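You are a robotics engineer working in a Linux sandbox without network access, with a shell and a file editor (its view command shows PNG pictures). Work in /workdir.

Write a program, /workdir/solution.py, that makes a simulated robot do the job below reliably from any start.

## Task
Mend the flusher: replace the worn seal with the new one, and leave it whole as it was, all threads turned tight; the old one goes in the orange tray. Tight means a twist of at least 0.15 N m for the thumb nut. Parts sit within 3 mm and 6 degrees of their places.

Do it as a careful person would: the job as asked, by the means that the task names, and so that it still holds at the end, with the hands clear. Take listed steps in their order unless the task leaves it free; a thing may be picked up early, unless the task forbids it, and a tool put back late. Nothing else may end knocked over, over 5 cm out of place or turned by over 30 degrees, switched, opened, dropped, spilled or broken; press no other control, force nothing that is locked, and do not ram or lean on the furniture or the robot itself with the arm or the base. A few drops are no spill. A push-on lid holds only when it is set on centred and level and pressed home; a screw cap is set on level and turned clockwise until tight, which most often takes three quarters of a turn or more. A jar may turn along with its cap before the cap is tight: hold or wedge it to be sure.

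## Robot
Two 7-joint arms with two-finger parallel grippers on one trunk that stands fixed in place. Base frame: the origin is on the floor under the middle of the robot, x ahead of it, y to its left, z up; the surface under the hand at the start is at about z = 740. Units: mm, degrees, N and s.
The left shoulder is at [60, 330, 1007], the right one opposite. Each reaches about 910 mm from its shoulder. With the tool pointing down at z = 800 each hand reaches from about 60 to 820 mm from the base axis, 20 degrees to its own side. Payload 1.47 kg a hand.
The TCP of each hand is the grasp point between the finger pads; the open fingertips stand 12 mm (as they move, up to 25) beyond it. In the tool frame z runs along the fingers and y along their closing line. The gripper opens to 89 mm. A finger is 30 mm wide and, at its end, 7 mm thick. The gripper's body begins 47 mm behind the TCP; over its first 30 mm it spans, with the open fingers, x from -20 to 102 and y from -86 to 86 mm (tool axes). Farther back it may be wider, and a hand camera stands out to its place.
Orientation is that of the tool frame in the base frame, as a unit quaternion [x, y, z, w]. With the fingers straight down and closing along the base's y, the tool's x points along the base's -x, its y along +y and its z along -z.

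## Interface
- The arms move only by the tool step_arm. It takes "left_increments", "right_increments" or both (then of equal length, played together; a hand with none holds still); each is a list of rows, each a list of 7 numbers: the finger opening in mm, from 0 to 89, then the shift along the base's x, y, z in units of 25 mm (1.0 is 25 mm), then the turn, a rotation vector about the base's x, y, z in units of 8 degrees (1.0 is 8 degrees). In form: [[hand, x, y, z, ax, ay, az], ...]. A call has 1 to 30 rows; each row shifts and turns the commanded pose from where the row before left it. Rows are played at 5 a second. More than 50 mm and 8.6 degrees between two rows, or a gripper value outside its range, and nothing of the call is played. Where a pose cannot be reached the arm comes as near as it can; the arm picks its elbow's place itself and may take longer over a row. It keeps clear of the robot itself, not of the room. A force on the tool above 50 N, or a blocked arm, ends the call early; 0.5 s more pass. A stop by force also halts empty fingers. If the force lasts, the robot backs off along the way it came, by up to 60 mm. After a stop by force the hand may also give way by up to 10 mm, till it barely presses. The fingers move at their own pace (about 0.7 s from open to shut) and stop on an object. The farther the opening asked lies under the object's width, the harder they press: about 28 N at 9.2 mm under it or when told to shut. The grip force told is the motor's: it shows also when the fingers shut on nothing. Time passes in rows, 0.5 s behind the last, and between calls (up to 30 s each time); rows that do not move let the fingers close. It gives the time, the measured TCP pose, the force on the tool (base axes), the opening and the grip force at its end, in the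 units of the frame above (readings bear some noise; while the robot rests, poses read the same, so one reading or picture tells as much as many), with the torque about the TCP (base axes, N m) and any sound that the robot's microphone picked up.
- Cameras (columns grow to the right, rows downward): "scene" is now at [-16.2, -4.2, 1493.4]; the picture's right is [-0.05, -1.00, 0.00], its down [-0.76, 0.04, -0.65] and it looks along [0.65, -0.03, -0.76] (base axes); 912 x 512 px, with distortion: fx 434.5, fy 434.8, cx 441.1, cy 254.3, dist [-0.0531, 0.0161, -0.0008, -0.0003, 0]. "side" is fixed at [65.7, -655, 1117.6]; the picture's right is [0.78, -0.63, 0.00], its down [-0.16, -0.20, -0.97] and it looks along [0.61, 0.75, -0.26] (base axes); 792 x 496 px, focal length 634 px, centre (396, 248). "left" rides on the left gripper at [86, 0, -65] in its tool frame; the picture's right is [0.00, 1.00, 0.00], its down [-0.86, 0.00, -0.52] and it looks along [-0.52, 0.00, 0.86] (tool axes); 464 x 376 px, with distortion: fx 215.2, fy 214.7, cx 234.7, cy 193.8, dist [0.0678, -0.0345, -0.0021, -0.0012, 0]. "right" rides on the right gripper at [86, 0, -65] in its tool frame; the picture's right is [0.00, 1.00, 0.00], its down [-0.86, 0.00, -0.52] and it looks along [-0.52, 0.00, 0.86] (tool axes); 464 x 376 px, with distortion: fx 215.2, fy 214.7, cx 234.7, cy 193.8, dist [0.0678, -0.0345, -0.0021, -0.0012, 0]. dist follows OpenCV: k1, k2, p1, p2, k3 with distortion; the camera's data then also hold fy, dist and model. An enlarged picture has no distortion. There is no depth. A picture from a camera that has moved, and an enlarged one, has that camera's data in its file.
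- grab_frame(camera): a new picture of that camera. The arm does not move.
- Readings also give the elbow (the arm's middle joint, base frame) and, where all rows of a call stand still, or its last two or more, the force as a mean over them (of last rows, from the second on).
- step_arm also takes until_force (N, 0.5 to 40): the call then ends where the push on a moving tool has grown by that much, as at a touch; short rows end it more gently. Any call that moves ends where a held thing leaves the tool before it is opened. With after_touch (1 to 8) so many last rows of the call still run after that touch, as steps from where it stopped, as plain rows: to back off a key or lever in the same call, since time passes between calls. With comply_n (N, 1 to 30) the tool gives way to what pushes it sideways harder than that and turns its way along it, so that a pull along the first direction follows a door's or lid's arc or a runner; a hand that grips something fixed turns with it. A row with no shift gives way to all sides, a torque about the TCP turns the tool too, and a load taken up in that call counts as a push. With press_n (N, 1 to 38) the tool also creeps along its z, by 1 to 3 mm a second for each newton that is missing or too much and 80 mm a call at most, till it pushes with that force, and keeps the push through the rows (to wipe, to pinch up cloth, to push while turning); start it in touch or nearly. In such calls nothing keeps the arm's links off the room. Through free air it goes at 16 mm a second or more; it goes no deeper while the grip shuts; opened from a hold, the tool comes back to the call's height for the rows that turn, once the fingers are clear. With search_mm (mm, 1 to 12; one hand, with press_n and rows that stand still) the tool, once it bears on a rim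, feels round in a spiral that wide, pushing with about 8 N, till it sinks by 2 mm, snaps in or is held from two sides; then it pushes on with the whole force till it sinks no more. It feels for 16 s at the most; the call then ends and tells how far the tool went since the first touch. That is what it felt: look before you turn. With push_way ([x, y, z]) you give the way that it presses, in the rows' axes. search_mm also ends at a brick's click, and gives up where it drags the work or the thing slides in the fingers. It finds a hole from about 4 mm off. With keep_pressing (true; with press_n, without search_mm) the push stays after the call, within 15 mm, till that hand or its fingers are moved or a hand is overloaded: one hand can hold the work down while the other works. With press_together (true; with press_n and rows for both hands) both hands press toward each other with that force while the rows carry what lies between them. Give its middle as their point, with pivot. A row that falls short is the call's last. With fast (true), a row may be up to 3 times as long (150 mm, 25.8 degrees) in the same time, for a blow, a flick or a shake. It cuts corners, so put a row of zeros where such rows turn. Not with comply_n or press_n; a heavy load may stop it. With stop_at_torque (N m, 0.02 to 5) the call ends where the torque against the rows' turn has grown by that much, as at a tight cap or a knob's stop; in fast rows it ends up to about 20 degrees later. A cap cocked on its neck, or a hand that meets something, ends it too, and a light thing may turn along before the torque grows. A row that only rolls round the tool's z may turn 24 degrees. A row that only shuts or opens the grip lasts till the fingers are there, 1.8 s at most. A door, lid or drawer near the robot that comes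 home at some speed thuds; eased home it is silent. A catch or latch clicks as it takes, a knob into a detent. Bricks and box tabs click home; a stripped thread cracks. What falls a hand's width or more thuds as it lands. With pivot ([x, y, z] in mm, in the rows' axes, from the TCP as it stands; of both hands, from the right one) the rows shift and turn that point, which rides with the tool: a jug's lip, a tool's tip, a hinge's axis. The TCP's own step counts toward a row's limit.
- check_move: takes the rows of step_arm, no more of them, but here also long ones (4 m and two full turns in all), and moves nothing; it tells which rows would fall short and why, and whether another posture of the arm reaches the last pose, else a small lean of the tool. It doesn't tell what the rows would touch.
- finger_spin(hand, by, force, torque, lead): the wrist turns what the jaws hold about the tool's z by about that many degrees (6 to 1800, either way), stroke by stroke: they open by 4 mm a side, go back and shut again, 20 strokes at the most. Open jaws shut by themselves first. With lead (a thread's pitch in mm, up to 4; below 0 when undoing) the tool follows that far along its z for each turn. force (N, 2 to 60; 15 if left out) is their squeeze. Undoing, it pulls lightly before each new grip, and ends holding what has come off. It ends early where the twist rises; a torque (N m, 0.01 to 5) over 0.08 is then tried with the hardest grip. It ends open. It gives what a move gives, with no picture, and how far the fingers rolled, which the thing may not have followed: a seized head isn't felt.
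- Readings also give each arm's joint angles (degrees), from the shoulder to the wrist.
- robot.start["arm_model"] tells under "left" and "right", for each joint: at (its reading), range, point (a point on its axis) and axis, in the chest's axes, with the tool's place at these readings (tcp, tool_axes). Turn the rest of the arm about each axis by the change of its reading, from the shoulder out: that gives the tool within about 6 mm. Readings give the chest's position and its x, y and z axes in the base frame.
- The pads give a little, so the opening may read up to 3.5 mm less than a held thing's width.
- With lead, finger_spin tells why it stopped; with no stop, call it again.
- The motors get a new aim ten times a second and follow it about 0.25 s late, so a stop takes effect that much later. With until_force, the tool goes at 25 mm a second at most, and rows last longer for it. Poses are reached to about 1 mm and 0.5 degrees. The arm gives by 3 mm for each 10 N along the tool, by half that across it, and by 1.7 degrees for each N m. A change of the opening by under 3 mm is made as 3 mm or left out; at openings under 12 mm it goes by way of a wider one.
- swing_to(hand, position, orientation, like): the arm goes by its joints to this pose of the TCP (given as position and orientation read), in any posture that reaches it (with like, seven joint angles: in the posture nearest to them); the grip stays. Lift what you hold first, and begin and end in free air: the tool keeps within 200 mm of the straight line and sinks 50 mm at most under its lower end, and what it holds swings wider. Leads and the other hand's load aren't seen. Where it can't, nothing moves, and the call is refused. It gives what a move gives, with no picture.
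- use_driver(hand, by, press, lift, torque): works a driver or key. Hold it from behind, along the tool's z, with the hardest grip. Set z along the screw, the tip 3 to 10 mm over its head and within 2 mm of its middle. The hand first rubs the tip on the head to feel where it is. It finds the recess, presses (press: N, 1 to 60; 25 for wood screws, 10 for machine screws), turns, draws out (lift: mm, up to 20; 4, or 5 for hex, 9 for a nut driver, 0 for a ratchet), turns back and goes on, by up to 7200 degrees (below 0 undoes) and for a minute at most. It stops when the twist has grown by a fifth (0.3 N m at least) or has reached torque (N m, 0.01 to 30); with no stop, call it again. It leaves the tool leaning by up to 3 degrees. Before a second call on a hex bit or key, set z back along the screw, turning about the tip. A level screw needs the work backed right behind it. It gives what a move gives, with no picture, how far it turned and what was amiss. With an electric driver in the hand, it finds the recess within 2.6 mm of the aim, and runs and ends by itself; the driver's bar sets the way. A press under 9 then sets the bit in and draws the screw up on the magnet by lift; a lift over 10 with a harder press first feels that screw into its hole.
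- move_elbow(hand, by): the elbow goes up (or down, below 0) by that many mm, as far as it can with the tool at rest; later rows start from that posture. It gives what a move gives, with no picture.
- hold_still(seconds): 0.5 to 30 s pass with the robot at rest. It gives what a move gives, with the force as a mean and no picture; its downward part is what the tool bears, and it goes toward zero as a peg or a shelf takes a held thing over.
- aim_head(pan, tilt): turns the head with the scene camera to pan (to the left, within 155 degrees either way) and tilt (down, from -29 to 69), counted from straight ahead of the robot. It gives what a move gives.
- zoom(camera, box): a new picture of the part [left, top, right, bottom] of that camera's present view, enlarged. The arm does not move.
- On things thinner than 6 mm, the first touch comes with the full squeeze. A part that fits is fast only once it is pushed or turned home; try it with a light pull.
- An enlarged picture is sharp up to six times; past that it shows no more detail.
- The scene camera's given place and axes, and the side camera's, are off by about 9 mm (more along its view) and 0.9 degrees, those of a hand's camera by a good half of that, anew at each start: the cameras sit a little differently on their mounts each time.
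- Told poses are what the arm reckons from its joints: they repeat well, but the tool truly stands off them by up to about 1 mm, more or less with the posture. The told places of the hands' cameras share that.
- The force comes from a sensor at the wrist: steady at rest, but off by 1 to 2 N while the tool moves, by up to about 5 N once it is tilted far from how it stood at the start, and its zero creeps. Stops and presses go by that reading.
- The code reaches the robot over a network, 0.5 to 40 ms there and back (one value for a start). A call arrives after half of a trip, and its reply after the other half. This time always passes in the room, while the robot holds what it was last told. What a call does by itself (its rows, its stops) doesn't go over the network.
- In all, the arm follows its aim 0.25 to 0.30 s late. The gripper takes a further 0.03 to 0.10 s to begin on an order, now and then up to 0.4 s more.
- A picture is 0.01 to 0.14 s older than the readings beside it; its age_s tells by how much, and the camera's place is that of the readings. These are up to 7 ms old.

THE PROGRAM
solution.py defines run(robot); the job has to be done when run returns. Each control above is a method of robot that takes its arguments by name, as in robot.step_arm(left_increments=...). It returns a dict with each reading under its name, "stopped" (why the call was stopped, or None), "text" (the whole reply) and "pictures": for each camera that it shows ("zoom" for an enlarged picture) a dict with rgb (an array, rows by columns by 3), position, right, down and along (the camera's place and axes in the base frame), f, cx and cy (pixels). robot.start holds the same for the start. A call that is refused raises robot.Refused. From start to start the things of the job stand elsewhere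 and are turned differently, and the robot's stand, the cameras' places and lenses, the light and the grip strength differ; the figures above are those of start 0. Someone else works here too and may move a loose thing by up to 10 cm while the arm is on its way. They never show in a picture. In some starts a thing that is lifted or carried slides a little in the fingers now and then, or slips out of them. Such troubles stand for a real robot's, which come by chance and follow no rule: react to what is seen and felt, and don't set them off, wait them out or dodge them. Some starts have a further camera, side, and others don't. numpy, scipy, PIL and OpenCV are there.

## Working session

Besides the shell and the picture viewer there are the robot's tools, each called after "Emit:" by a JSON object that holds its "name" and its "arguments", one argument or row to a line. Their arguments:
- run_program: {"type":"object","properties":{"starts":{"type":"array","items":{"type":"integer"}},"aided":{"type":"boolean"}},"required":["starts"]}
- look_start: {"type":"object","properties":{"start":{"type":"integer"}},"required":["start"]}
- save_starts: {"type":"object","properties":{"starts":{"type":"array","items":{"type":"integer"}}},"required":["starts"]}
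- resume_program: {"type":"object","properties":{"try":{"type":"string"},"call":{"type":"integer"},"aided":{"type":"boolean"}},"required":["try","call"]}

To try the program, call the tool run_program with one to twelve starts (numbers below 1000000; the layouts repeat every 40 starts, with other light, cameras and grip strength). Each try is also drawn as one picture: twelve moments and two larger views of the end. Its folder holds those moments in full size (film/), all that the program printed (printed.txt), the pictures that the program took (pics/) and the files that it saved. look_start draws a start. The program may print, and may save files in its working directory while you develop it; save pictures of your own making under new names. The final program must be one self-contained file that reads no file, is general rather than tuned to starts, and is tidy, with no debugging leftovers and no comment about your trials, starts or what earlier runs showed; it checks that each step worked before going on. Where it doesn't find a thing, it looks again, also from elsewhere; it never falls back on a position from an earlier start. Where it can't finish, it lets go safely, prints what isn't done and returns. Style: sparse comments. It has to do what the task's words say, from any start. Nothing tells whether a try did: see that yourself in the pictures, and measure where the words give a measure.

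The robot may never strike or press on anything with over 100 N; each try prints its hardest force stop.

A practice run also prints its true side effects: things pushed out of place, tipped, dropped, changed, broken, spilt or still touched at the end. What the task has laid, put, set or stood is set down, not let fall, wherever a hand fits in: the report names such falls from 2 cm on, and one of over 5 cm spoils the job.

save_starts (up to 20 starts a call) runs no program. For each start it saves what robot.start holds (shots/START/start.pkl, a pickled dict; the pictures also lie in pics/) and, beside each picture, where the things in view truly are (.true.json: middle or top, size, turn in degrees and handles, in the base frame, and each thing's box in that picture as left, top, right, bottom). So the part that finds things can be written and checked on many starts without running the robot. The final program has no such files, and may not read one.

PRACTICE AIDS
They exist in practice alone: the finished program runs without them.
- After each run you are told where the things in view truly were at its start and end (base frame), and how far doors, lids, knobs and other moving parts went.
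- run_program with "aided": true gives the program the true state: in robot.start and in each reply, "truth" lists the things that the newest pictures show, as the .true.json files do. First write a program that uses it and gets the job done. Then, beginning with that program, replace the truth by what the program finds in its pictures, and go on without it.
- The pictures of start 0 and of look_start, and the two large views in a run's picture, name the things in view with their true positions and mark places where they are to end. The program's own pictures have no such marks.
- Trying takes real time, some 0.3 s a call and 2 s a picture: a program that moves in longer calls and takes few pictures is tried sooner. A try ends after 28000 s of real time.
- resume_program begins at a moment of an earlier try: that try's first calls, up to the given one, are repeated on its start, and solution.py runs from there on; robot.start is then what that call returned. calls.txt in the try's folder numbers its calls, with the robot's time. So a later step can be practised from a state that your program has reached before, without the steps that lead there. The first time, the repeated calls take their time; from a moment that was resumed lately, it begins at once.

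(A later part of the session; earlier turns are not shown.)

```bash
cd /workdir; mkdir -p dev; cat > dev/summ.py <<'E'
import json,pickle,glob,numpy as np
for s in range(40):
    try: d=pickle.load(open(f'shots/{s}/start.pkl','rb'))
    except: continue
    th={}
    for f in glob.glob(f'shots/{s}/pics/*.true.json'):
        for t in json.load(open(f))['things']: th[t['name']]=t
    print('==',s,list(d['pictures']),d['left_position'],d['right_position'],d['head pan, tilt'],d['chest position'])
    for n,t in sorted(th.items()): print('   ',n,t.get('centre',t.get('top')),t['size'],t['yaw'],t.get('foot_top_z'))
E
python3 dev/summ.py
```

```text
== 0 ['scene', 'right', 'left', 'side'] [478.8, 348.7, 1060.4] [378.0, -102.9, 1148.4] [-2.8, 49.3] [0.1, -0.1, 1006.9]
    new seal [638.0, 368.0, 757.0] [48.0, 46.0, 6.0] -81.0 [754.0, 760.0]
    orange tray [595.0, -285.0, 744.0] [116.0, 116.0] -90.0 None
    rod cap [621.0, 203.0, 884.0] [22.0, 22.0, 17.0] -110.0 [876.0, 893.0]
    spares tray [638.0, 368.0, 749.0] [130.0, 130.0, 18.0] -81.0 [740.0, 758.0]
    thumb nut [621.0, 203.0, 864.0] [30.0, 29.0, 12.0] -110.0 [858.0, 870.0]
    valve cage [621.0, 203.0, 816.0] [58.0, 58.0, 83.0] -110.0 [775.0, 858.0]
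    valve seat [621.0, 203.0, 813.0] [112.0, 112.0, 146.0] -110.0 [740.0, 886.0]
    worn seal [621.0, 203.0, 793.0] [48.0, 46.0, 6.0] -110.0 [790.0, 796.0]
== 1 ['scene', 'right', 'left', 'side'] [320.6, 225.5, 1153.4] [381.0, -90.2, 1140.6] [-0.9, 48.1] [-0.1, -0.1, 1007.0]
    new seal [621.0, 349.0, 757.0] [48.0, 46.0, 6.0] -99.0 [754.0, 760.0]
    orange tray [597.0, -309.0, 744.0] [116.0, 116.0] -98.0 None
    rod cap [580.0, 204.0, 884.0] [22.0, 22.0, 17.0] -86.0 [876.0, 893.0]
    thumb nut [580.0, 204.0, 864.0] [30.0, 29.0, 12.0] -86.0 [858.0, 870.0]
    valve cage [580.0, 204.0, 816.0] [58.0, 58.0, 83.0] -86.0 [775.0, 858.0]
    valve seat [580.0, 204.0, 813.0] [112.0, 112.0, 146.0] -86.0 [740.0, 886.0]
== 2 ['scene', 'right', 'left', 'side'] [351.0, 343.8, 1101.2] [391.6, -15.9, 1133.3] [8.9, 49.5] [-0.1, -0.1, 1007.0]
    new seal [640.0, 441.0, 757.0] [48.0, 46.0, 6.0] -93.0 [754.0, 760.0]
    orange tray [627.0, -190.0, 744.0] [116.0, 116.0] -98.0 None
    rod cap [513.0, 275.0, 884.0] [22.0, 22.0, 17.0] -137.0 [876.0, 893.0]
    thumb nut [513.0, 275.0, 864.0] [30.0, 29.0, 12.0] -137.0 [858.0, 870.0]
    valve cage [513.0, 275.0, 816.0] [58.0, 58.0, 83.0] -137.0 [775.0, 858.0]
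    valve seat [513.0, 275.0, 813.0] [112.0, 112.0, 146.0] -137.0 [740.0, 886.0]
    worn seal [513.0, 275.0, 793.0] [48.0, 46.0, 6.0] -137.0 [790.0, 796.0]
== 3 ['scene', 'right', 'left', 'side'] [360.1, 153.9, 1126.9] [326.9, -215.6, 1147.7] [6.6, 52.4] [0.1, 0.1, 1007.0]
    new seal [712.0, 362.0, 757.0] [48.0, 46.0, 6.0] -103.0 [754.0, 760.0]
    orange tray [718.0, -264.0, 744.0] [116.0, 116.0] -111.0 None
    rod cap [493.0, -13.0, 884.0] [22.0, 22.0, 17.0] -128.0 [876.0, 893.0]
    thumb nut [493.0, -13.0, 864.0] [30.0, 29.0, 12.0] -128.0 [858.0, 870.0]
    valve cage [493.0, -13.0, 816.0] [58.0, 58.0, 83.0] -128.0 [775.0, 858.0]
    valve seat [493.0, -13.0, 813.0] [112.0, 112.0, 146.0] -128.0 [740.0, 886.0]
    worn seal [493.0, -13.0, 793.0] [48.0, 46.0, 6.0] -128.0 [790.0, 796.0]
== 4 ['scene', 'right', 'left', 'side'] [391.8, 246.1, 1083.4] [436.3, -154.1, 1048.3] [3.0, 52.1] [-0.1, -0.1, 1006.9]
    new seal [592.0, 313.0, 757.0] [48.0, 46.0, 6.0] -89.0 [754.0, 760.0]
    orange tray [609.0, -265.0, 744.0] [116.0, 116.0] -92.0 None
    rod cap [499.0, 89.0, 884.0] [22.0, 22.0, 17.0] -127.0 [876.0, 893.0]
    scrap tray [609.0, -265.0, 752.0] [130.0, 130.0, 25.0] -92.0 [740.0, 765.0]
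    spares tray [592.0, 313.0, 749.0] [130.0, 130.0, 18.0] -89.0 [740.0, 758.0]
    thumb nut [499.0, 89.0, 864.0] [30.0, 29.0, 12.0] -127.0 [858.0, 870.0]
    valve cage [499.0, 89.0, 816.0] [58.0, 58.0, 83.0] -127.0 [775.0, 858.0]
    valve seat [499.0, 89.0, 813.0] [112.0, 112.0, 146.0] -127.0 [740.0, 886.0]
    worn seal [499.0, 89.0, 793.0] [48.0, 46.0, 6.0] -127.0 [790.0, 796.0]
== 5 ['scene', 'right', 'left', 'side'] [368.8, 279.0, 1143.0] [518.3, -28.6, 1062.8] [8.5, 50.8] [0.0, 0.1, 1006.9]
    new seal [669.0, 329.0, 757.0] [48.0, 46.0, 6.0] -113.0 [754.0, 760.0]
    orange tray [667.0, -206.0, 744.0] [116.0, 116.0] -116.0 None
    rod cap [492.0, 195.0, 884.0] [22.0, 22.0, 17.0] -118.0 [876.0, 893.0]
    scrap tray [667.0, -206.0, 752.0] [130.0, 130.0, 25.0] -116.0 [740.0, 765.0]
    thumb nut [492.0, 195.0, 864.0] [30.0, 29.0, 12.0] -118.0 [858.0, 870.0]
    valve cage [492.0, 195.0, 816.0] [58.0, 58.0, 83.0] -118.0 [775.0, 858.0]
    valve seat [492.0, 195.0, 813.0] [112.0, 112.0, 146.0] -118.0 [740.0, 886.0]
    worn seal [492.0, 195.0, 793.0] [48.0, 46.0, 6.0] -118.0 [790.0, 796.0]
== 6 ['scene', 'right', 'left', 'side'] [330.9, 209.7, 1149.8] [360.6, -152.1, 1084.7] [-1.6, 49.0] [0.1, -0.1, 1007.0]
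    new seal [738.0, 477.0, 757.0] [48.0, 46.0, 6.0] -103.0 [754.0, 760.0]
    orange tray [771.0, -133.0, 744.0] [116.0, 116.0] -103.0 None
    rod cap [547.0, 66.0, 884.0] [22.0, 22.0, 17.0] -111.0 [876.0, 893.0]
    thumb nut [547.0, 66.0, 864.0] [30.0, 29.0, 12.0] -111.0 [858.0, 870.0]
    valve cage [547.0, 66.0, 816.0] [58.0, 58.0, 83.0] -111.0 [775.0, 858.0]
    valve seat [547.0, 66.0, 813.0] [112.0, 112.0, 146.0] -111.0 [740.0, 886.0]
    worn seal [547.0, 66.0, 793.0] [48.0, 46.0, 6.0] -111.0 [790.0, 796.0]
== 7 ['scene', 'right', 'left', 'side'] [329.9, 210.9, 1137.8] [379.0, -98.8, 1154.3] [7.2, 47.4] [0.1, 0.1, 1007.1]
    new seal [653.0, 378.0, 757.0] [48.0, 46.0, 6.0] -91.0 [754.0, 760.0]
    orange tray [610.0, -221.0, 744.0] [116.0, 116.0] -117.0 None
    rod cap [692.0, 178.0, 884.0] [22.0, 22.0, 17.0] -116.0 [876.0, 893.0]
    thumb nut [692.0, 178.0, 864.0] [30.0, 29.0, 12.0] -116.0 [858.0, 870.0]
    valve cage [692.0, 178.0, 816.0] [58.0, 58.0, 83.0] -116.0 [775.0, 858.0]
    valve seat [692.0, 178.0, 813.0] [112.0, 112.0, 146.0] -116.0 [740.0, 886.0]
    worn seal [692.0, 178.0, 793.0] [48.0, 46.0, 6.0] -116.0 [790.0, 796.0]
== 8 ['scene', 'right', 'left', 'side'] [349.2, 304.3, 1105.4] [389.3, -45.2, 1089.7] [10.0, 45.3] [-0.1, 0.1, 1006.8]
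    new seal [652.0, 396.0, 757.0] [48.0, 46.0, 6.0] -68.0 [754.0, 760.0]
    orange tray [652.0, -124.0, 744.0] [116.0, 116.0] -111.0 None
    rod cap [718.0, 232.0, 884.0] [22.0, 22.0, 17.0] -94.0 [876.0, 893.0]
    scrap tray [652.0, -124.0, 752.0] [130.0, 130.0, 25.0] -111.0 [740.0, 765.0]
    thumb nut [718.0, 232.0, 864.0] [30.0, 29.0, 12.0] -94.0 [858.0, 870.0]
    valve cage [718.0, 232.0, 816.0] [58.0, 58.0, 83.0] -94.0 [775.0, 858.0]
    valve seat [718.0, 232.0, 813.0] [112.0, 112.0, 146.0] -94.0 [740.0, 886.0]
    worn seal [718.0, 232.0, 793.0] [48.0, 46.0, 6.0] -94.0 [790.0, 796.0]
== 9 ['scene', 'right', 'left', 'side'] [457.8, 401.5, 1082.3] [462.2, -19.9, 1071.2] [11.0, 49.0] [0.2, 0.2, 1006.9]
    new seal [637.0, 471.0, 757.0] [48.0, 46.0, 6.0] -97.0 [754.0, 760.0]
    orange tray [596.0, -110.0, 744.0] [116.0, 116.0] -62.0 None
    rod cap [568.0, 302.0, 884.0] [22.0, 22.0, 17.0] -140.0 [876.0, 893.0]
    scrap tray [596.0, -110.0, 752.0] [130.0, 130.0, 25.0] -62.0 [740.0, 765.0]
    spares tray [637.0, 471.0, 749.0] [130.0, 130.0, 18.0] -97.0 [740.0, 758.0]
    thumb nut [568.0, 302.0, 864.0] [30.0, 29.0, 12.0] -140.0 [858.0, 870.0]
    valve cage [568.0, 302.0, 816.0] [58.0, 58.0, 83.0] -140.0 [775.0, 858.0]
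    valve seat [568.0, 302.0, 813.0] [112.0, 112.0, 146.0] -140.0 [740.0, 886.0]
    worn seal [568.0, 302.0, 793.0] [48.0, 46.0, 6.0] -140.0 [790.0, 796.0]
== 10 ['scene', 'right', 'left', 'side'] [444.5, 129.9, 1056.7] [355.7, -163.4, 1101.7] [3.6, 46.0] [-0.0, 0.1, 1006.9]
    flusher leaflet [443.0, -158.0, 873.0] [420.0, 193.0, 265.0] 93.0 [740.0, 1005.0]
    new seal [742.0, -518.0, 757.0] [48.0, 46.0, 6.0] 88.0 [754.0, 760.0]
    orange tray [686.0, 122.0, 744.0] [116.0, 116.0] 100.0 None
    rod cap [699.0, -96.0, 884.0] [22.0, 22.0, 17.0] 108.0 [876.0, 893.0]
    scrap tray [686.0, 122.0, 752.0] [130.0, 130.0, 25.0] 100.0 [740.0, 765.0]
    thumb nut [699.0, -96.0, 864.0] [30.0, 29.0, 12.0] 108.0 [858.0, 870.0]
    valve cage [699.0, -96.0, 816.0] [58.0, 58.0, 83.0] 108.0 [775.0, 858.0]
    valve seat [699.0, -96.0, 813.0] [112.0, 112.0, 146.0] 108.0 [740.0, 886.0]
    worn seal [699.0, -96.0, 793.0] [48.0, 46.0, 6.0] 108.0 [790.0, 796.0]
== 11 ['scene', 'right', 'left', 'side'] [428.8, 392.4, 1136.9] [389.9, 37.4, 1047.8] [9.5, 48.5] [0.1, 0.2, 1007.0]
    new seal [634.0, 465.0, 757.0] [48.0, 46.0, 6.0] -115.0 [754.0, 760.0]
    orange tray [653.0, -104.0, 744.0] [116.0, 116.0] -116.0 None
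    rod cap [534.0, 312.0, 884.0] [22.0, 22.0, 17.0] -97.0 [876.0, 893.0]
    scrap tray [653.0, -104.0, 752.0] [130.0, 130.0, 25.0] -116.0 [740.0, 765.0]
    spares tray [634.0, 465.0, 749.0] [130.0, 130.0, 18.0] -115.0 [740.0, 758.0]
    thumb nut [534.0, 312.0, 864.0] [30.0, 29.0, 12.0] -97.0 [858.0, 870.0]
    valve cage [534.0, 312.0, 816.0] [58.0, 58.0, 83.0] -97.0 [775.0, 858.0]
    valve seat [534.0, 312.0, 813.0] [112.0, 112.0, 146.0] -97.0 [740.0, 886.0]
    worn seal [534.0, 312.0, 793.0] [48.0, 46.0, 6.0] -97.0 [790.0, 796.0]
== 12 ['scene', 'right', 'left', 'side'] [391.4, 247.7, 1107.9] [441.6, -140.1, 1064.1] [-4.8, 47.6] [0.2, 0.1, 1007.0]
    lift tube [625.0, 112.0, 823.0] [44.0, 42.0, 54.0] -137.0 [796.0, 850.0]
    new seal [682.0, 299.0, 757.0] [48.0, 46.0, 6.0] -102.0 [754.0, 760.0]
    orange tray [650.0, -279.0, 744.0] [116.0, 116.0] -110.0 None
    rod cap [625.0, 112.0, 884.0] [22.0, 22.0, 17.0] -137.0 [876.0, 893.0]
    scrap tray [650.0, -279.0, 752.0] [130.0, 130.0, 25.0] -110.0 [740.0, 765.0]
    thumb nut [625.0, 112.0, 864.0] [30.0, 29.0, 12.0] -137.0 [858.0, 870.0]
    valve cage [625.0, 112.0, 816.0] [58.0, 58.0, 83.0] -137.0 [775.0, 858.0]
    valve seat [625.0, 112.0, 813.0] [112.0, 112.0, 146.0] -137.0 [740.0, 886.0]
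    worn seal [625.0, 112.0, 793.0] [48.0, 46.0, 6.0] -137.0 [790.0, 796.0]
== 13 ['scene', 'right', 'left', 'side'] [367.8, 132.8, 1093.6] [379.5, -264.7, 1125.9] [-5.8, 45.9] [0.1, -0.1, 1007.0]
    flusher leaflet [447.0, -141.0, 873.0] [420.0, 193.0, 265.0] 89.0 [740.0, 1005.0]
    new seal [699.0, -523.0, 757.0] [48.0, 46.0, 6.0] 97.0 [754.0, 760.0]
    orange tray [653.0, 106.0, 744.0] [116.0, 116.0] 81.0 None
    rod cap [656.0, -115.0, 884.0] [22.0, 22.0, 17.0] 146.0 [876.0, 893.0]
    thumb nut [656.0, -115.0, 864.0] [30.0, 29.0, 12.0] 146.0 [858.0, 870.0]
    valve cage [656.0, -115.0, 816.0] [58.0, 58.0, 83.0] 146.0 [775.0, 858.0]
    valve seat [656.0, -115.0, 813.0] [112.0, 112.0, 146.0] 146.0 [740.0, 886.0]
    worn seal [656.0, -115.0, 793.0] [48.0, 46.0, 6.0] 146.0 [790.0, 796.0]
== 14 ['scene', 'right', 'left', 'side'] [397.2, 357.7, 1079.4] [317.9, -39.9, 1140.0] [12.6, 48.2] [0.0, 0.2, 1007.0]
    new seal [676.0, 409.0, 757.0] [48.0, 46.0, 6.0] -73.0 [754.0, 760.0]
    orange tray [682.0, -179.0, 744.0] [116.0, 116.0] -122.0 None
    rod cap [643.0, 248.0, 884.0] [22.0, 22.0, 17.0] -82.0 [876.0, 893.0]
    spares tray [676.0, 409.0, 749.0] [130.0, 130.0, 18.0] -73.0 [740.0, 758.0]
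    thumb nut [643.0, 248.0, 864.0] [30.0, 29.0, 12.0] -82.0 [858.0, 870.0]
    valve cage [643.0, 248.0, 816.0] [58.0, 58.0, 83.0] -82.0 [775.0, 858.0]
    valve seat [643.0, 248.0, 813.0] [112.0, 112.0, 146.0] -82.0 [740.0, 886.0]
    worn seal [643.0, 248.0, 793.0] [48.0, 46.0, 6.0] -82.0 [790.0, 796.0]
== 15 ['scene', 'right', 'left', 'side'] [387.3, 252.1, 1105.5] [380.5, -91.9, 1130.3] [1.9, 49.9] [0.2, 0.0, 1006.8]
    new seal [671.0, 541.0, 757.0] [48.0, 46.0, 6.0] -93.0 [754.0, 760.0]
    orange tray [605.0, -114.0, 744.0] [116.0, 116.0] -73.0 None
    rod cap [546.0, 134.0, 884.0] [22.0, 22.0, 17.0] -102.0 [876.0, 893.0]
    scrap tray [605.0, -114.0, 752.0] [130.0, 130.0, 25.0] -73.0 [740.0, 765.0]
    thumb nut [546.0, 134.0, 864.0] [30.0, 29.0, 12.0] -102.0 [858.0, 870.0]
    valve cage [546.0, 134.0, 816.0] [58.0, 58.0, 83.0] -102.0 [775.0, 858.0]
    valve seat [546.0, 134.0, 813.0] [112.0, 112.0, 146.0] -102.0 [740.0, 886.0]
    worn seal [546.0, 134.0, 793.0] [48.0, 46.0, 6.0] -102.0 [790.0, 796.0]
== 16 ['scene', 'right', 'left', 'side'] [398.4, 235.1, 1080.4] [374.5, -115.4, 1080.1] [3.1, 44.4] [-0.1, -0.0, 1007.0]
    new seal [695.0, 433.0, 757.0] [48.0, 46.0, 6.0] -98.0 [754.0, 760.0]
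    orange tray [750.0, -143.0, 744.0] [116.0, 116.0] -61.0 None
    rod cap [708.0, 110.0, 884.0] [22.0, 22.0, 17.0] -106.0 [876.0, 893.0]
    thumb nut [708.0, 110.0, 864.0] [30.0, 29.0, 12.0] -106.0 [858.0, 870.0]
    valve cage [708.0, 110.0, 816.0] [58.0, 58.0, 83.0] -106.0 [775.0, 858.0]
    valve seat [708.0, 110.0, 813.0] [112.0, 112.0, 146.0] -106.0 [740.0, 886.0]
    worn seal [708.0, 110.0, 793.0] [48.0, 46.0, 6.0] -106.0 [790.0, 796.0]
== 17 ['scene', 'right', 'left', 'side'] [393.9, 243.7, 1078.6] [383.0, -82.3, 1109.1] [17.9, 54.8] [0.1, -0.1, 1007.2]
    lift tube [384.0, 101.0, 823.0] [44.0, 42.0, 54.0] -138.0 [796.0, 850.0]
    new seal [619.0, 488.0, 757.0] [48.0, 46.0, 6.0] -100.0 [754.0, 760.0]
    orange tray [704.0, -72.0, 744.0] [116.0, 116.0] -108.0 None
    rod cap [384.0, 101.0, 884.0] [22.0, 22.0, 17.0] -138.0 [876.0, 893.0]
    thumb nut [384.0, 101.0, 864.0] [30.0, 29.0, 12.0] -138.0 [858.0, 870.0]
    valve cage [384.0, 101.0, 816.0] [58.0, 58.0, 83.0] -138.0 [775.0, 858.0]
    valve seat [384.0, 101.0, 813.0] [112.0, 112.0, 146.0] -138.0 [740.0, 886.0]
    worn seal [384.0, 101.0, 793.0] [48.0, 46.0, 6.0] -138.0 [790.0, 796.0]
== 18 ['scene', 'right', 'left', 'side'] [407.3, 219.2, 1098.2] [440.5, -141.8, 1060.5] [-1.2, 52.0] [0.1, 0.1, 1007.0]
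    new seal [688.0, 492.0, 757.0] [48.0, 46.0, 6.0] -99.0 [754.0, 760.0]
    orange tray [693.0, -163.0, 744.0] [116.0, 116.0] -62.0 None
    rod cap [501.0, 102.0, 884.0] [22.0, 22.0, 17.0] -134.0 [876.0, 893.0]
    scrap tray [693.0, -163.0, 752.0] [130.0, 130.0, 25.0] -62.0 [740.0, 765.0]
    thumb nut [501.0, 102.0, 864.0] [30.0, 29.0, 12.0] -134.0 [858.0, 870.0]
    valve cage [501.0, 102.0, 816.0] [58.0, 58.0, 83.0] -134.0 [775.0, 858.0]
    valve seat [501.0, 102.0, 813.0] [112.0, 112.0, 146.0] -134.0 [740.0, 886.0]
    worn seal [501.0, 102.0, 793.0] [48.0, 46.0, 6.0] -134.0 [790.0, 796.0]
== 19 ['scene', 'right', 'left', 'side'] [341.7, 312.0, 1108.3] [318.3, -37.9, 1140.8] [16.0, 49.7] [0.1, -0.0, 1006.9]
    new seal [645.0, 464.0, 757.0] [48.0, 46.0, 6.0] -98.0 [754.0, 760.0]
    orange tray [700.0, -169.0, 744.0] [116.0, 116.0] -73.0 None
    rod cap [525.0, 264.0, 884.0] [22.0, 22.0, 17.0] -138.0 [876.0, 893.0]
    thumb nut [525.0, 264.0, 864.0] [30.0, 29.0, 12.0] -138.0 [858.0, 870.0]
    valve cage [525.0, 264.0, 816.0] [58.0, 58.0, 83.0] -138.0 [775.0, 858.0]
    valve seat [525.0, 264.0, 813.0] [112.0, 112.0, 146.0] -138.0 [740.0, 886.0]
    worn seal [525.0, 264.0, 793.0] [48.0, 46.0, 6.0] -138.0 [790.0, 796.0]
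== 20 ['scene', 'right', 'left', 'side'] [329.3, 211.3, 1124.7] [364.5, -142.1, 1108.9] [2.1, 45.2] [0.1, 0.1, 1006.8]
    new seal [690.0, 357.0, 757.0] [48.0, 46.0, 6.0] -85.0 [754.0, 760.0]
    orange tray [647.0, -239.0, 744.0] [116.0, 116.0] -75.0 None
    rod cap [696.0, 130.0, 884.0] [22.0, 22.0, 17.0] -56.0 [876.0, 893.0]
    thumb nut [696.0, 130.0, 864.0] [30.0, 29.0, 12.0] -56.0 [858.0, 870.0]
    valve cage [696.0, 130.0, 816.0] [58.0, 58.0, 83.0] -56.0 [775.0, 858.0]
    valve seat [696.0, 130.0, 813.0] [112.0, 112.0, 146.0] -56.0 [740.0, 886.0]
    worn seal [696.0, 130.0, 793.0] [48.0, 46.0, 6.0] -56.0 [790.0, 796.0]
== 21 ['scene', 'right', 'left', 'side'] [336.3, 318.0, 1116.6] [460.4, -41.5, 1123.3] [9.4, 46.1] [0.1, 0.2, 1007.1]
    new seal [642.0, 425.0, 757.0] [48.0, 46.0, 6.0] -83.0 [754.0, 760.0]
    orange tray [642.0, -152.0, 744.0] [116.0, 116.0] -114.0 None
    rod cap [611.0, 262.0, 884.0] [22.0, 22.0, 17.0] -126.0 [876.0, 893.0]
    scrap tray [642.0, -152.0, 752.0] [130.0, 130.0, 25.0] -114.0 [740.0, 765.0]
    thumb nut [611.0, 262.0, 864.0] [30.0, 29.0, 12.0] -126.0 [858.0, 870.0]
    valve cage [611.0, 262.0, 816.0] [58.0, 58.0, 83.0] -126.0 [775.0, 858.0]
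    valve seat [611.0, 262.0, 813.0] [112.0, 112.0, 146.0] -126.0 [740.0, 886.0]
    worn seal [611.0, 262.0, 793.0] [48.0, 46.0, 6.0] -126.0 [790.0, 796.0]
== 22 ['scene', 'right', 'left', 'side'] [360.1, 290.3, 1141.3] [375.3, -115.3, 1082.7] [-3.2, 45.9] [0.1, 0.0, 1007.1]
    new seal [716.0, 432.0, 757.0] [48.0, 46.0, 6.0] -89.0 [754.0, 760.0]
    orange tray [710.0, -184.0, 744.0] [116.0, 116.0] -115.0 None
    rod cap [707.0, 189.0, 884.0] [22.0, 22.0, 17.0] -131.0 [876.0, 893.0]
    thumb nut [707.0, 189.0, 864.0] [30.0, 29.0, 12.0] -131.0 [858.0, 870.0]
    valve cage [707.0, 189.0, 816.0] [58.0, 58.0, 83.0] -131.0 [775.0, 858.0]
    valve seat [707.0, 189.0, 813.0] [112.0, 112.0, 146.0] -131.0 [740.0, 886.0]
    worn seal [707.0, 189.0, 793.0] [48.0, 46.0, 6.0] -131.0 [790.0, 796.0]
== 23 ['scene', 'right', 'left', 'side'] [376.5, 268.1, 1125.9] [318.2, -34.2, 1150.8] [9.0, 48.3] [0.1, 0.1, 1006.9]
    new seal [660.0, 351.0, 757.0] [48.0, 46.0, 6.0] -112.0 [754.0, 760.0]
    orange tray [697.0, -246.0, 744.0] [116.0, 116.0] -88.0 None
    rod cap [580.0, 225.0, 884.0] [22.0, 22.0, 17.0] -106.0 [876.0, 893.0]
    thumb nut [580.0, 225.0, 864.0] [30.0, 29.0, 12.0] -106.0 [858.0, 870.0]
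    valve cage [580.0, 225.0, 816.0] [58.0, 58.0, 83.0] -106.0 [775.0, 858.0]
    valve seat [580.0, 225.0, 813.0] [112.0, 112.0, 146.0] -106.0 [740.0, 886.0]
    worn seal [580.0, 225.0, 793.0] [48.0, 46.0, 6.0] -106.0 [790.0, 796.0]
== 24 ['scene', 'right', 'left', 'side'] [398.0, 502.8, 1050.5] [385.0, 70.9, 1071.9] [13.8, 50.0] [0.0, 0.1, 1007.2]
    new seal [615.0, 489.0, 757.0] [48.0, 46.0, 6.0] -75.0 [754.0, 760.0]
    orange tray [627.0, -147.0, 744.0] [116.0, 116.0] -108.0 None
    rod cap [484.0, 371.0, 884.0] [22.0, 22.0, 17.0] -115.0 [876.0, 893.0]
    spares tray [615.0, 489.0, 749.0] [130.0, 130.0, 18.0] -75.0 [740.0, 758.0]
    thumb nut [484.0, 371.0, 864.0] [30.0, 29.0, 12.0] -115.0 [858.0, 870.0]
    valve cage [484.0, 371.0, 816.0] [58.0, 58.0, 83.0] -115.0 [775.0, 858.0]
    valve seat [484.0, 371.0, 813.0] [112.0, 112.0, 146.0] -115.0 [740.0, 886.0]
    worn seal [484.0, 371.0, 793.0] [48.0, 46.0, 6.0] -115.0 [790.0, 796.0]
== 25 ['scene', 'right', 'left', 'side'] [369.9, 278.0, 1079.9] [384.5, -70.9, 1078.5] [16.1, 50.4] [-0.0, 0.1, 1007.2]
    new seal [600.0, 517.0, 757.0] [48.0, 46.0, 6.0] -81.0 [754.0, 760.0]
    orange tray [593.0, -115.0, 744.0] [116.0, 116.0] -105.0 None
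    rod cap [539.0, 123.0, 884.0] [22.0, 22.0, 17.0] -110.0 [876.0, 893.0]
    scrap tray [593.0, -115.0, 752.0] [130.0, 130.0, 25.0] -105.0 [740.0, 765.0]
    thumb nut [539.0, 123.0, 864.0] [30.0, 29.0, 12.0] -110.0 [858.0, 870.0]
    valve cage [539.0, 123.0, 816.0] [58.0, 58.0, 83.0] -110.0 [775.0, 858.0]
    valve seat [539.0, 123.0, 813.0] [112.0, 112.0, 146.0] -110.0 [740.0, 886.0]
    worn seal [539.0, 123.0, 793.0] [48.0, 46.0, 6.0] -110.0 [790.0, 796.0]
== 26 ['scene', 'right', 'left', 'side'] [394.9, 241.2, 1096.7] [372.1, -121.2, 1099.4] [-3.9, 39.4] [0.0, 0.2, 1007.0]
    new seal [805.0, 454.0, 757.0] [48.0, 46.0, 6.0] -95.0 [754.0, 760.0]
    orange tray [728.0, -170.0, 744.0] [116.0, 116.0] -71.0 None
    rod cap [546.0, 95.0, 884.0] [22.0, 22.0, 17.0] -148.0 [876.0, 893.0]
    thumb nut [546.0, 95.0, 864.0] [30.0, 29.0, 12.0] -148.0 [858.0, 870.0]
    valve cage [546.0, 95.0, 816.0] [58.0, 58.0, 83.0] -148.0 [775.0, 858.0]
    valve seat [546.0, 95.0, 813.0] [112.0, 112.0, 146.0] -148.0 [740.0, 886.0]
    worn seal [546.0, 95.0, 793.0] [48.0, 46.0, 6.0] -148.0 [790.0, 796.0]
== 27 ['scene', 'right', 'left', 'side'] [414.0, 207.4, 1080.9] [362.3, -148.8, 1114.6] [1.3, 44.8] [0.1, 0.0, 1007.1]
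    new seal [778.0, 331.0, 757.0] [48.0, 46.0, 6.0] -97.0 [754.0, 760.0]
    orange tray [757.0, -232.0, 744.0] [116.0, 116.0] -68.0 None
    rod cap [676.0, 93.0, 884.0] [22.0, 22.0, 17.0] -130.0 [876.0, 893.0]
    thumb nut [676.0, 93.0, 864.0] [30.0, 29.0, 12.0] -130.0 [858.0, 870.0]
    valve cage [676.0, 93.0, 816.0] [58.0, 58.0, 83.0] -130.0 [775.0, 858.0]
    valve seat [676.0, 93.0, 813.0] [112.0, 112.0, 146.0] -130.0 [740.0, 886.0]
    worn seal [676.0, 93.0, 793.0] [48.0, 46.0, 6.0] -130.0 [790.0, 796.0]
== 28 ['scene', 'right', 'left', 'side'] [400.0, 232.8, 1055.2] [443.7, -130.6, 1060.9] [-3.7, 47.7] [0.0, 0.0, 1007.1]
    new seal [729.0, 419.0, 757.0] [48.0, 46.0, 6.0] -101.0 [754.0, 760.0]
    orange tray [695.0, -180.0, 744.0] [116.0, 116.0] -56.0 None
    rod cap [648.0, 139.0, 884.0] [22.0, 22.0, 17.0] -60.0 [876.0, 893.0]
    scrap tray [695.0, -180.0, 752.0] [130.0, 130.0, 25.0] -56.0 [740.0, 765.0]
    thumb nut [648.0, 139.0, 864.0] [30.0, 29.0, 12.0] -60.0 [858.0, 870.0]
    valve cage [648.0, 139.0, 816.0] [58.0, 58.0, 83.0] -60.0 [775.0, 858.0]
    valve seat [648.0, 139.0, 813.0] [112.0, 112.0, 146.0] -60.0 [740.0, 886.0]
    worn seal [648.0, 139.0, 793.0] [48.0, 46.0, 6.0] -60.0 [790.0, 796.0]
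== 29 ['scene', 'right', 'left', 'side'] [385.6, 256.3, 1129.6] [385.9, -66.8, 1148.1] [-1.2, 45.7] [-0.0, 0.0, 1007.1]
    new seal [732.0, 377.0, 757.0] [48.0, 46.0, 6.0] -96.0 [754.0, 760.0]
    orange tray [644.0, -188.0, 744.0] [116.0, 116.0] -92.0 None
    rod cap [720.0, 193.0, 884.0] [22.0, 22.0, 17.0] -115.0 [876.0, 893.0]
    thumb nut [720.0, 193.0, 864.0] [30.0, 29.0, 12.0] -115.0 [858.0, 870.0]
    valve cage [720.0, 193.0, 816.0] [58.0, 58.0, 83.0] -115.0 [775.0, 858.0]
    valve seat [720.0, 193.0, 813.0] [112.0, 112.0, 146.0] -115.0 [740.0, 886.0]
    worn seal [720.0, 193.0, 793.0] [48.0, 46.0, 6.0] -115.0 [790.0, 796.0]
== 30 ['scene', 'right', 'left', 'side'] [411.5, 485.8, 1057.6] [316.6, 47.9, 1140.7] [15.2, 46.2] [-0.2, -0.0, 1007.0]
    new seal [668.0, 502.0, 757.0] [48.0, 46.0, 6.0] -109.0 [754.0, 760.0]
    orange tray [679.0, -75.0, 744.0] [116.0, 116.0] -79.0 None
    rod cap [569.0, 357.0, 884.0] [22.0, 22.0, 17.0] -136.0 [876.0, 893.0]
    spares tray [668.0, 502.0, 749.0] [130.0, 130.0, 18.0] -109.0 [740.0, 758.0]
    thumb nut [569.0, 357.0, 864.0] [30.0, 29.0, 12.0] -136.0 [858.0, 870.0]
    valve cage [569.0, 357.0, 816.0] [58.0, 58.0, 83.0] -136.0 [775.0, 858.0]
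    valve seat [569.0, 357.0, 813.0] [112.0, 112.0, 146.0] -136.0 [740.0, 886.0]
    worn seal [569.0, 357.0, 793.0] [48.0, 46.0, 6.0] -136.0 [790.0, 796.0]
== 31 ['scene', 'right', 'left', 'side'] [428.5, 319.8, 1064.4] [391.5, -5.8, 1128.5] [13.7, 47.9] [0.1, 0.1, 1007.1]
    new seal [618.0, 457.0, 757.0] [48.0, 46.0, 6.0] -89.0 [754.0, 760.0]
    orange tray [636.0, -116.0, 744.0] [116.0, 116.0] -57.0 None
    rod cap [577.0, 235.0, 884.0] [22.0, 22.0, 17.0] -132.0 [876.0, 893.0]
    spares tray [618.0, 457.0, 749.0] [130.0, 130.0, 18.0] -89.0 [740.0, 758.0]
    thumb nut [577.0, 235.0, 864.0] [30.0, 29.0, 12.0] -132.0 [858.0, 870.0]
    valve cage [577.0, 235.0, 816.0] [58.0, 58.0, 83.0] -132.0 [775.0, 858.0]
    valve seat [577.0, 235.0, 813.0] [112.0, 112.0, 146.0] -132.0 [740.0, 886.0]
    worn seal [577.0, 235.0, 793.0] [48.0, 46.0, 6.0] -132.0 [790.0, 796.0]
== 32 ['scene', 'right', 'left', 'side'] [355.9, 162.8, 1151.8] [429.8, -170.6, 1070.3] [5.4, 45.1] [0.0, 0.0, 1007.0]
    new seal [635.0, 420.0, 757.0] [48.0, 46.0, 6.0] -84.0 [754.0, 760.0]
    orange tray [686.0, -172.0, 744.0] [116.0, 116.0] -82.0 None
    rod cap [667.0, 7.0, 884.0] [22.0, 22.0, 17.0] -54.0 [876.0, 893.0]
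    scrap tray [686.0, -172.0, 752.0] [130.0, 130.0, 25.0] -82.0 [740.0, 765.0]
    thumb nut [667.0, 7.0, 864.0] [30.0, 29.0, 12.0] -54.0 [858.0, 870.0]
    valve cage [667.0, 7.0, 816.0] [58.0, 58.0, 83.0] -54.0 [775.0, 858.0]
    valve seat [667.0, 7.0, 813.0] [112.0, 112.0, 146.0] -54.0 [740.0, 886.0]
    worn seal [667.0, 7.0, 793.0] [48.0, 46.0, 6.0] -54.0 [790.0, 796.0]
== 33 ['scene', 'right', 'left', 'side'] [384.7, 256.7, 1064.4] [380.7, -91.2, 1147.8] [6.3, 46.6] [-0.1, -0.2, 1007.2]
    new seal [624.0, 329.0, 757.0] [48.0, 46.0, 6.0] -73.0 [754.0, 760.0]
    orange tray [669.0, -278.0, 744.0] [116.0, 116.0] -80.0 None
    rod cap [690.0, 179.0, 884.0] [22.0, 22.0, 17.0] -107.0 [876.0, 893.0]
    spares tray [624.0, 329.0, 749.0] [130.0, 130.0, 18.0] -73.0 [740.0, 758.0]
    thumb nut [690.0, 179.0, 864.0] [30.0, 29.0, 12.0] -107.0 [858.0, 870.0]
    valve cage [690.0, 179.0, 816.0] [58.0, 58.0, 83.0] -107.0 [775.0, 858.0]
    valve seat [690.0, 179.0, 813.0] [112.0, 112.0, 146.0] -107.0 [740.0, 886.0]
    worn seal [690.0, 179.0, 793.0] [48.0, 46.0, 6.0] -107.0 [790.0, 796.0]
== 34 ['scene', 'right', 'left', 'side'] [386.2, 65.0, 1062.2] [390.1, -249.3, 1111.5] [-2.9, 46.7] [0.0, -0.0, 1007.1]
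    flusher leaflet [422.0, -182.0, 873.0] [420.0, 193.0, 265.0] 92.0 [740.0, 1005.0]
    new seal [633.0, -403.0, 757.0] [48.0, 46.0, 6.0] 84.0 [754.0, 760.0]
    orange tray [627.0, 151.0, 744.0] [116.0, 116.0] 116.0 None
    rod cap [662.0, -174.0, 884.0] [22.0, 22.0, 17.0] 117.0 [876.0, 893.0]
    scrap tray [627.0, 151.0, 752.0] [130.0, 130.0, 25.0] 116.0 [740.0, 765.0]
    thumb nut [662.0, -174.0, 864.0] [30.0, 29.0, 12.0] 117.0 [858.0, 870.0]
    valve cage [662.0, -174.0, 816.0] [58.0, 58.0, 83.0] 117.0 [775.0, 858.0]
    valve seat [662.0, -174.0, 813.0] [112.0, 112.0, 146.0] 117.0 [740.0, 886.0]
    worn seal [662.0, -174.0, 793.0] [48.0, 46.0, 6.0] 117.0 [790.0, 796.0]
== 35 ['scene', 'right', 'left', 'side'] [386.1, 68.6, 1092.2] [396.1, -239.1, 1071.2] [-0.8, 47.0] [0.1, -0.1, 1007.0]
    flusher leaflet [420.0, -157.0, 873.0] [420.0, 193.0, 265.0] 92.0 [740.0, 1005.0]
    lift tube [664.0, -158.0, 823.0] [44.0, 42.0, 54.0] 113.0 [796.0, 850.0]
    new seal [619.0, -388.0, 757.0] [48.0, 46.0, 6.0] 74.0 [754.0, 760.0]
    orange tray [600.0, 199.0, 744.0] [116.0, 116.0] 77.0 None
    rod cap [664.0, -158.0, 884.0] [22.0, 22.0, 17.0] 113.0 [876.0, 893.0]
    scrap tray [600.0, 199.0, 752.0] [130.0, 130.0, 25.0] 77.0 [740.0, 765.0]
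    spares tray [619.0, -388.0, 749.0] [130.0, 130.0, 18.0] 74.0 [740.0, 758.0]
    thumb nut [664.0, -158.0, 864.0] [30.0, 29.0, 12.0] 113.0 [858.0, 870.0]
    valve cage [664.0, -158.0, 816.0] [58.0, 58.0, 83.0] 113.0 [775.0, 858.0]
    valve seat [664.0, -158.0, 813.0] [112.0, 112.0, 146.0] 113.0 [740.0, 886.0]
    worn seal [664.0, -158.0, 793.0] [48.0, 46.0, 6.0] 113.0 [790.0, 796.0]
== 36 ['scene', 'right', 'left', 'side'] [370.2, 129.6, 1120.7] [358.1, -158.4, 1148.5] [6.5, 49.8] [-0.1, -0.2, 1006.9]
    new seal [634.0, 326.0, 757.0] [48.0, 46.0, 6.0] -79.0 [754.0, 760.0]
    orange tray [591.0, -229.0, 744.0] [116.0, 116.0] -69.0 None
    rod cap [589.0, 12.0, 884.0] [22.0, 22.0, 17.0] -67.0 [876.0, 893.0]
    thumb nut [589.0, 12.0, 864.0] [30.0, 29.0, 12.0] -67.0 [858.0, 870.0]
    valve cage [589.0, 12.0, 816.0] [58.0, 58.0, 83.0] -67.0 [775.0, 858.0]
    valve seat [589.0, 12.0, 813.0] [112.0, 112.0, 146.0] -67.0 [740.0, 886.0]
    worn seal [589.0, 12.0, 793.0] [48.0, 46.0, 6.0] -67.0 [790.0, 796.0]
== 37 ['scene', 'right', 'left', 'side'] [462.1, 24.7, 1100.8] [390.1, -248.6, 1089.6] [3.9, 54.4] [0.0, -0.0, 1007.0]
    new seal [592.0, 330.0, 757.0] [48.0, 46.0, 6.0] -83.0 [754.0, 760.0]
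    orange tray [705.0, -300.0, 744.0] [116.0, 116.0] -87.0 None
    rod cap [472.0, -101.0, 884.0] [22.0, 22.0, 17.0] -127.0 [876.0, 893.0]
    thumb nut [472.0, -101.0, 864.0] [30.0, 29.0, 12.0] -127.0 [858.0, 870.0]
    valve cage [472.0, -101.0, 816.0] [58.0, 58.0, 83.0] -127.0 [775.0, 858.0]
    valve seat [472.0, -101.0, 813.0] [112.0, 112.0, 146.0] -127.0 [740.0, 886.0]
    worn seal [472.0, -101.0, 793.0] [48.0, 46.0, 6.0] -127.0 [790.0, 796.0]
== 38 ['scene', 'right', 'left', 'side'] [381.5, 89.9, 1146.2] [394.1, -242.5, 1103.3] [-8.2, 46.3] [-0.0, 0.2, 1007.1]
    flusher leaflet [435.0, -219.0, 873.0] [420.0, 193.0, 265.0] 88.0 [740.0, 1005.0]
    new seal [628.0, -584.0, 757.0] [48.0, 46.0, 6.0] 102.0 [754.0, 760.0]
    orange tray [702.0, 121.0, 744.0] [116.0, 116.0] 74.0 None
    rod cap [709.0, -134.0, 884.0] [22.0, 22.0, 17.0] 49.0 [876.0, 893.0]
    thumb nut [709.0, -134.0, 864.0] [30.0, 29.0, 12.0] 49.0 [858.0, 870.0]
    valve cage [709.0, -134.0, 816.0] [58.0, 58.0, 83.0] 49.0 [775.0, 858.0]
    valve seat [709.0, -134.0, 813.0] [112.0, 112.0, 146.0] 49.0 [740.0, 886.0]
    worn seal [709.0, -134.0, 793.0] [48.0, 46.0, 6.0] 49.0 [790.0, 796.0]
== 39 ['scene', 'right', 'left', 'side'] [346.6, 182.4, 1145.5] [373.9, -115.6, 1149.2] [-0.9, 50.5] [0.0, -0.1, 1007.0]
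    new seal [692.0, 502.0, 757.0] [48.0, 46.0, 6.0] -100.0 [754.0, 760.0]
    orange tray [665.0, -157.0, 744.0] [116.0, 116.0] -107.0 None
    rod cap [535.0, 81.0, 884.0] [22.0, 22.0, 17.0] -83.0 [876.0, 893.0]
    thumb nut [535.0, 81.0, 864.0] [30.0, 29.0, 12.0] -83.0 [858.0, 870.0]
    valve cage [535.0, 81.0, 816.0] [58.0, 58.0, 83.0] -83.0 [775.0, 858.0]
    valve seat [535.0, 81.0, 813.0] [112.0, 112.0, 146.0] -83.0 [740.0, 886.0]
    worn seal [535.0, 81.0, 793.0] [48.0, 46.0, 6.0] -83.0 [790.0, 796.0]
```

```bash
cd /workdir; cat > dev/mont.py <<'E'
import cv2,sys,numpy as np
def mont(files,cols,w,out,labels=None):
    ims=[]
    for i,f in enumerate(files):
        im=cv2.imread(f) if isinstance(f,str) else f
        im=cv2.resize(im,(w,int(im.shape[0]*w/im.shape[1])),interpolation=cv2.INTER_AREA if w<im.shape[1] else cv2.INTER_CUBIC)
        if labels: cv2.putText(im,str(labels[i]),(5,20),0,0.6,(0,255,255),2)
        ims.append(im)
    h=max(i.shape[0] for i in ims)
    ims=[np.pad(i,((0,h-i.shape[0]),(0,0),(0,0))) for i in ims]
    while len(ims)%cols: ims.append(np.zeros_like(ims[0]))
    cv2.imwrite(out,np.vstack([np.hstack(ims[i:i+cols]) for i in range(0,len(ims),cols)]))
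if __name__=='__main__':
    out,cols,w=sys.argv[1],int(sys.argv[2]),int(sys.argv[3])
    fs=sys.argv[4:]
    mont(fs,cols,w,out,[f.split('/')[-1][:-4] for f in fs])
E
python3 -c "
import sys; sys.path.insert(0,'dev')
from mont import mont
for k in range(2):
    r=list(range(k*20,k*20+20))
    mont([f'shots/{s}/pics/000_scene.png' for s in r],4,480,f'dev/m{k}.png',r)
"
```

```text
(no output)
```

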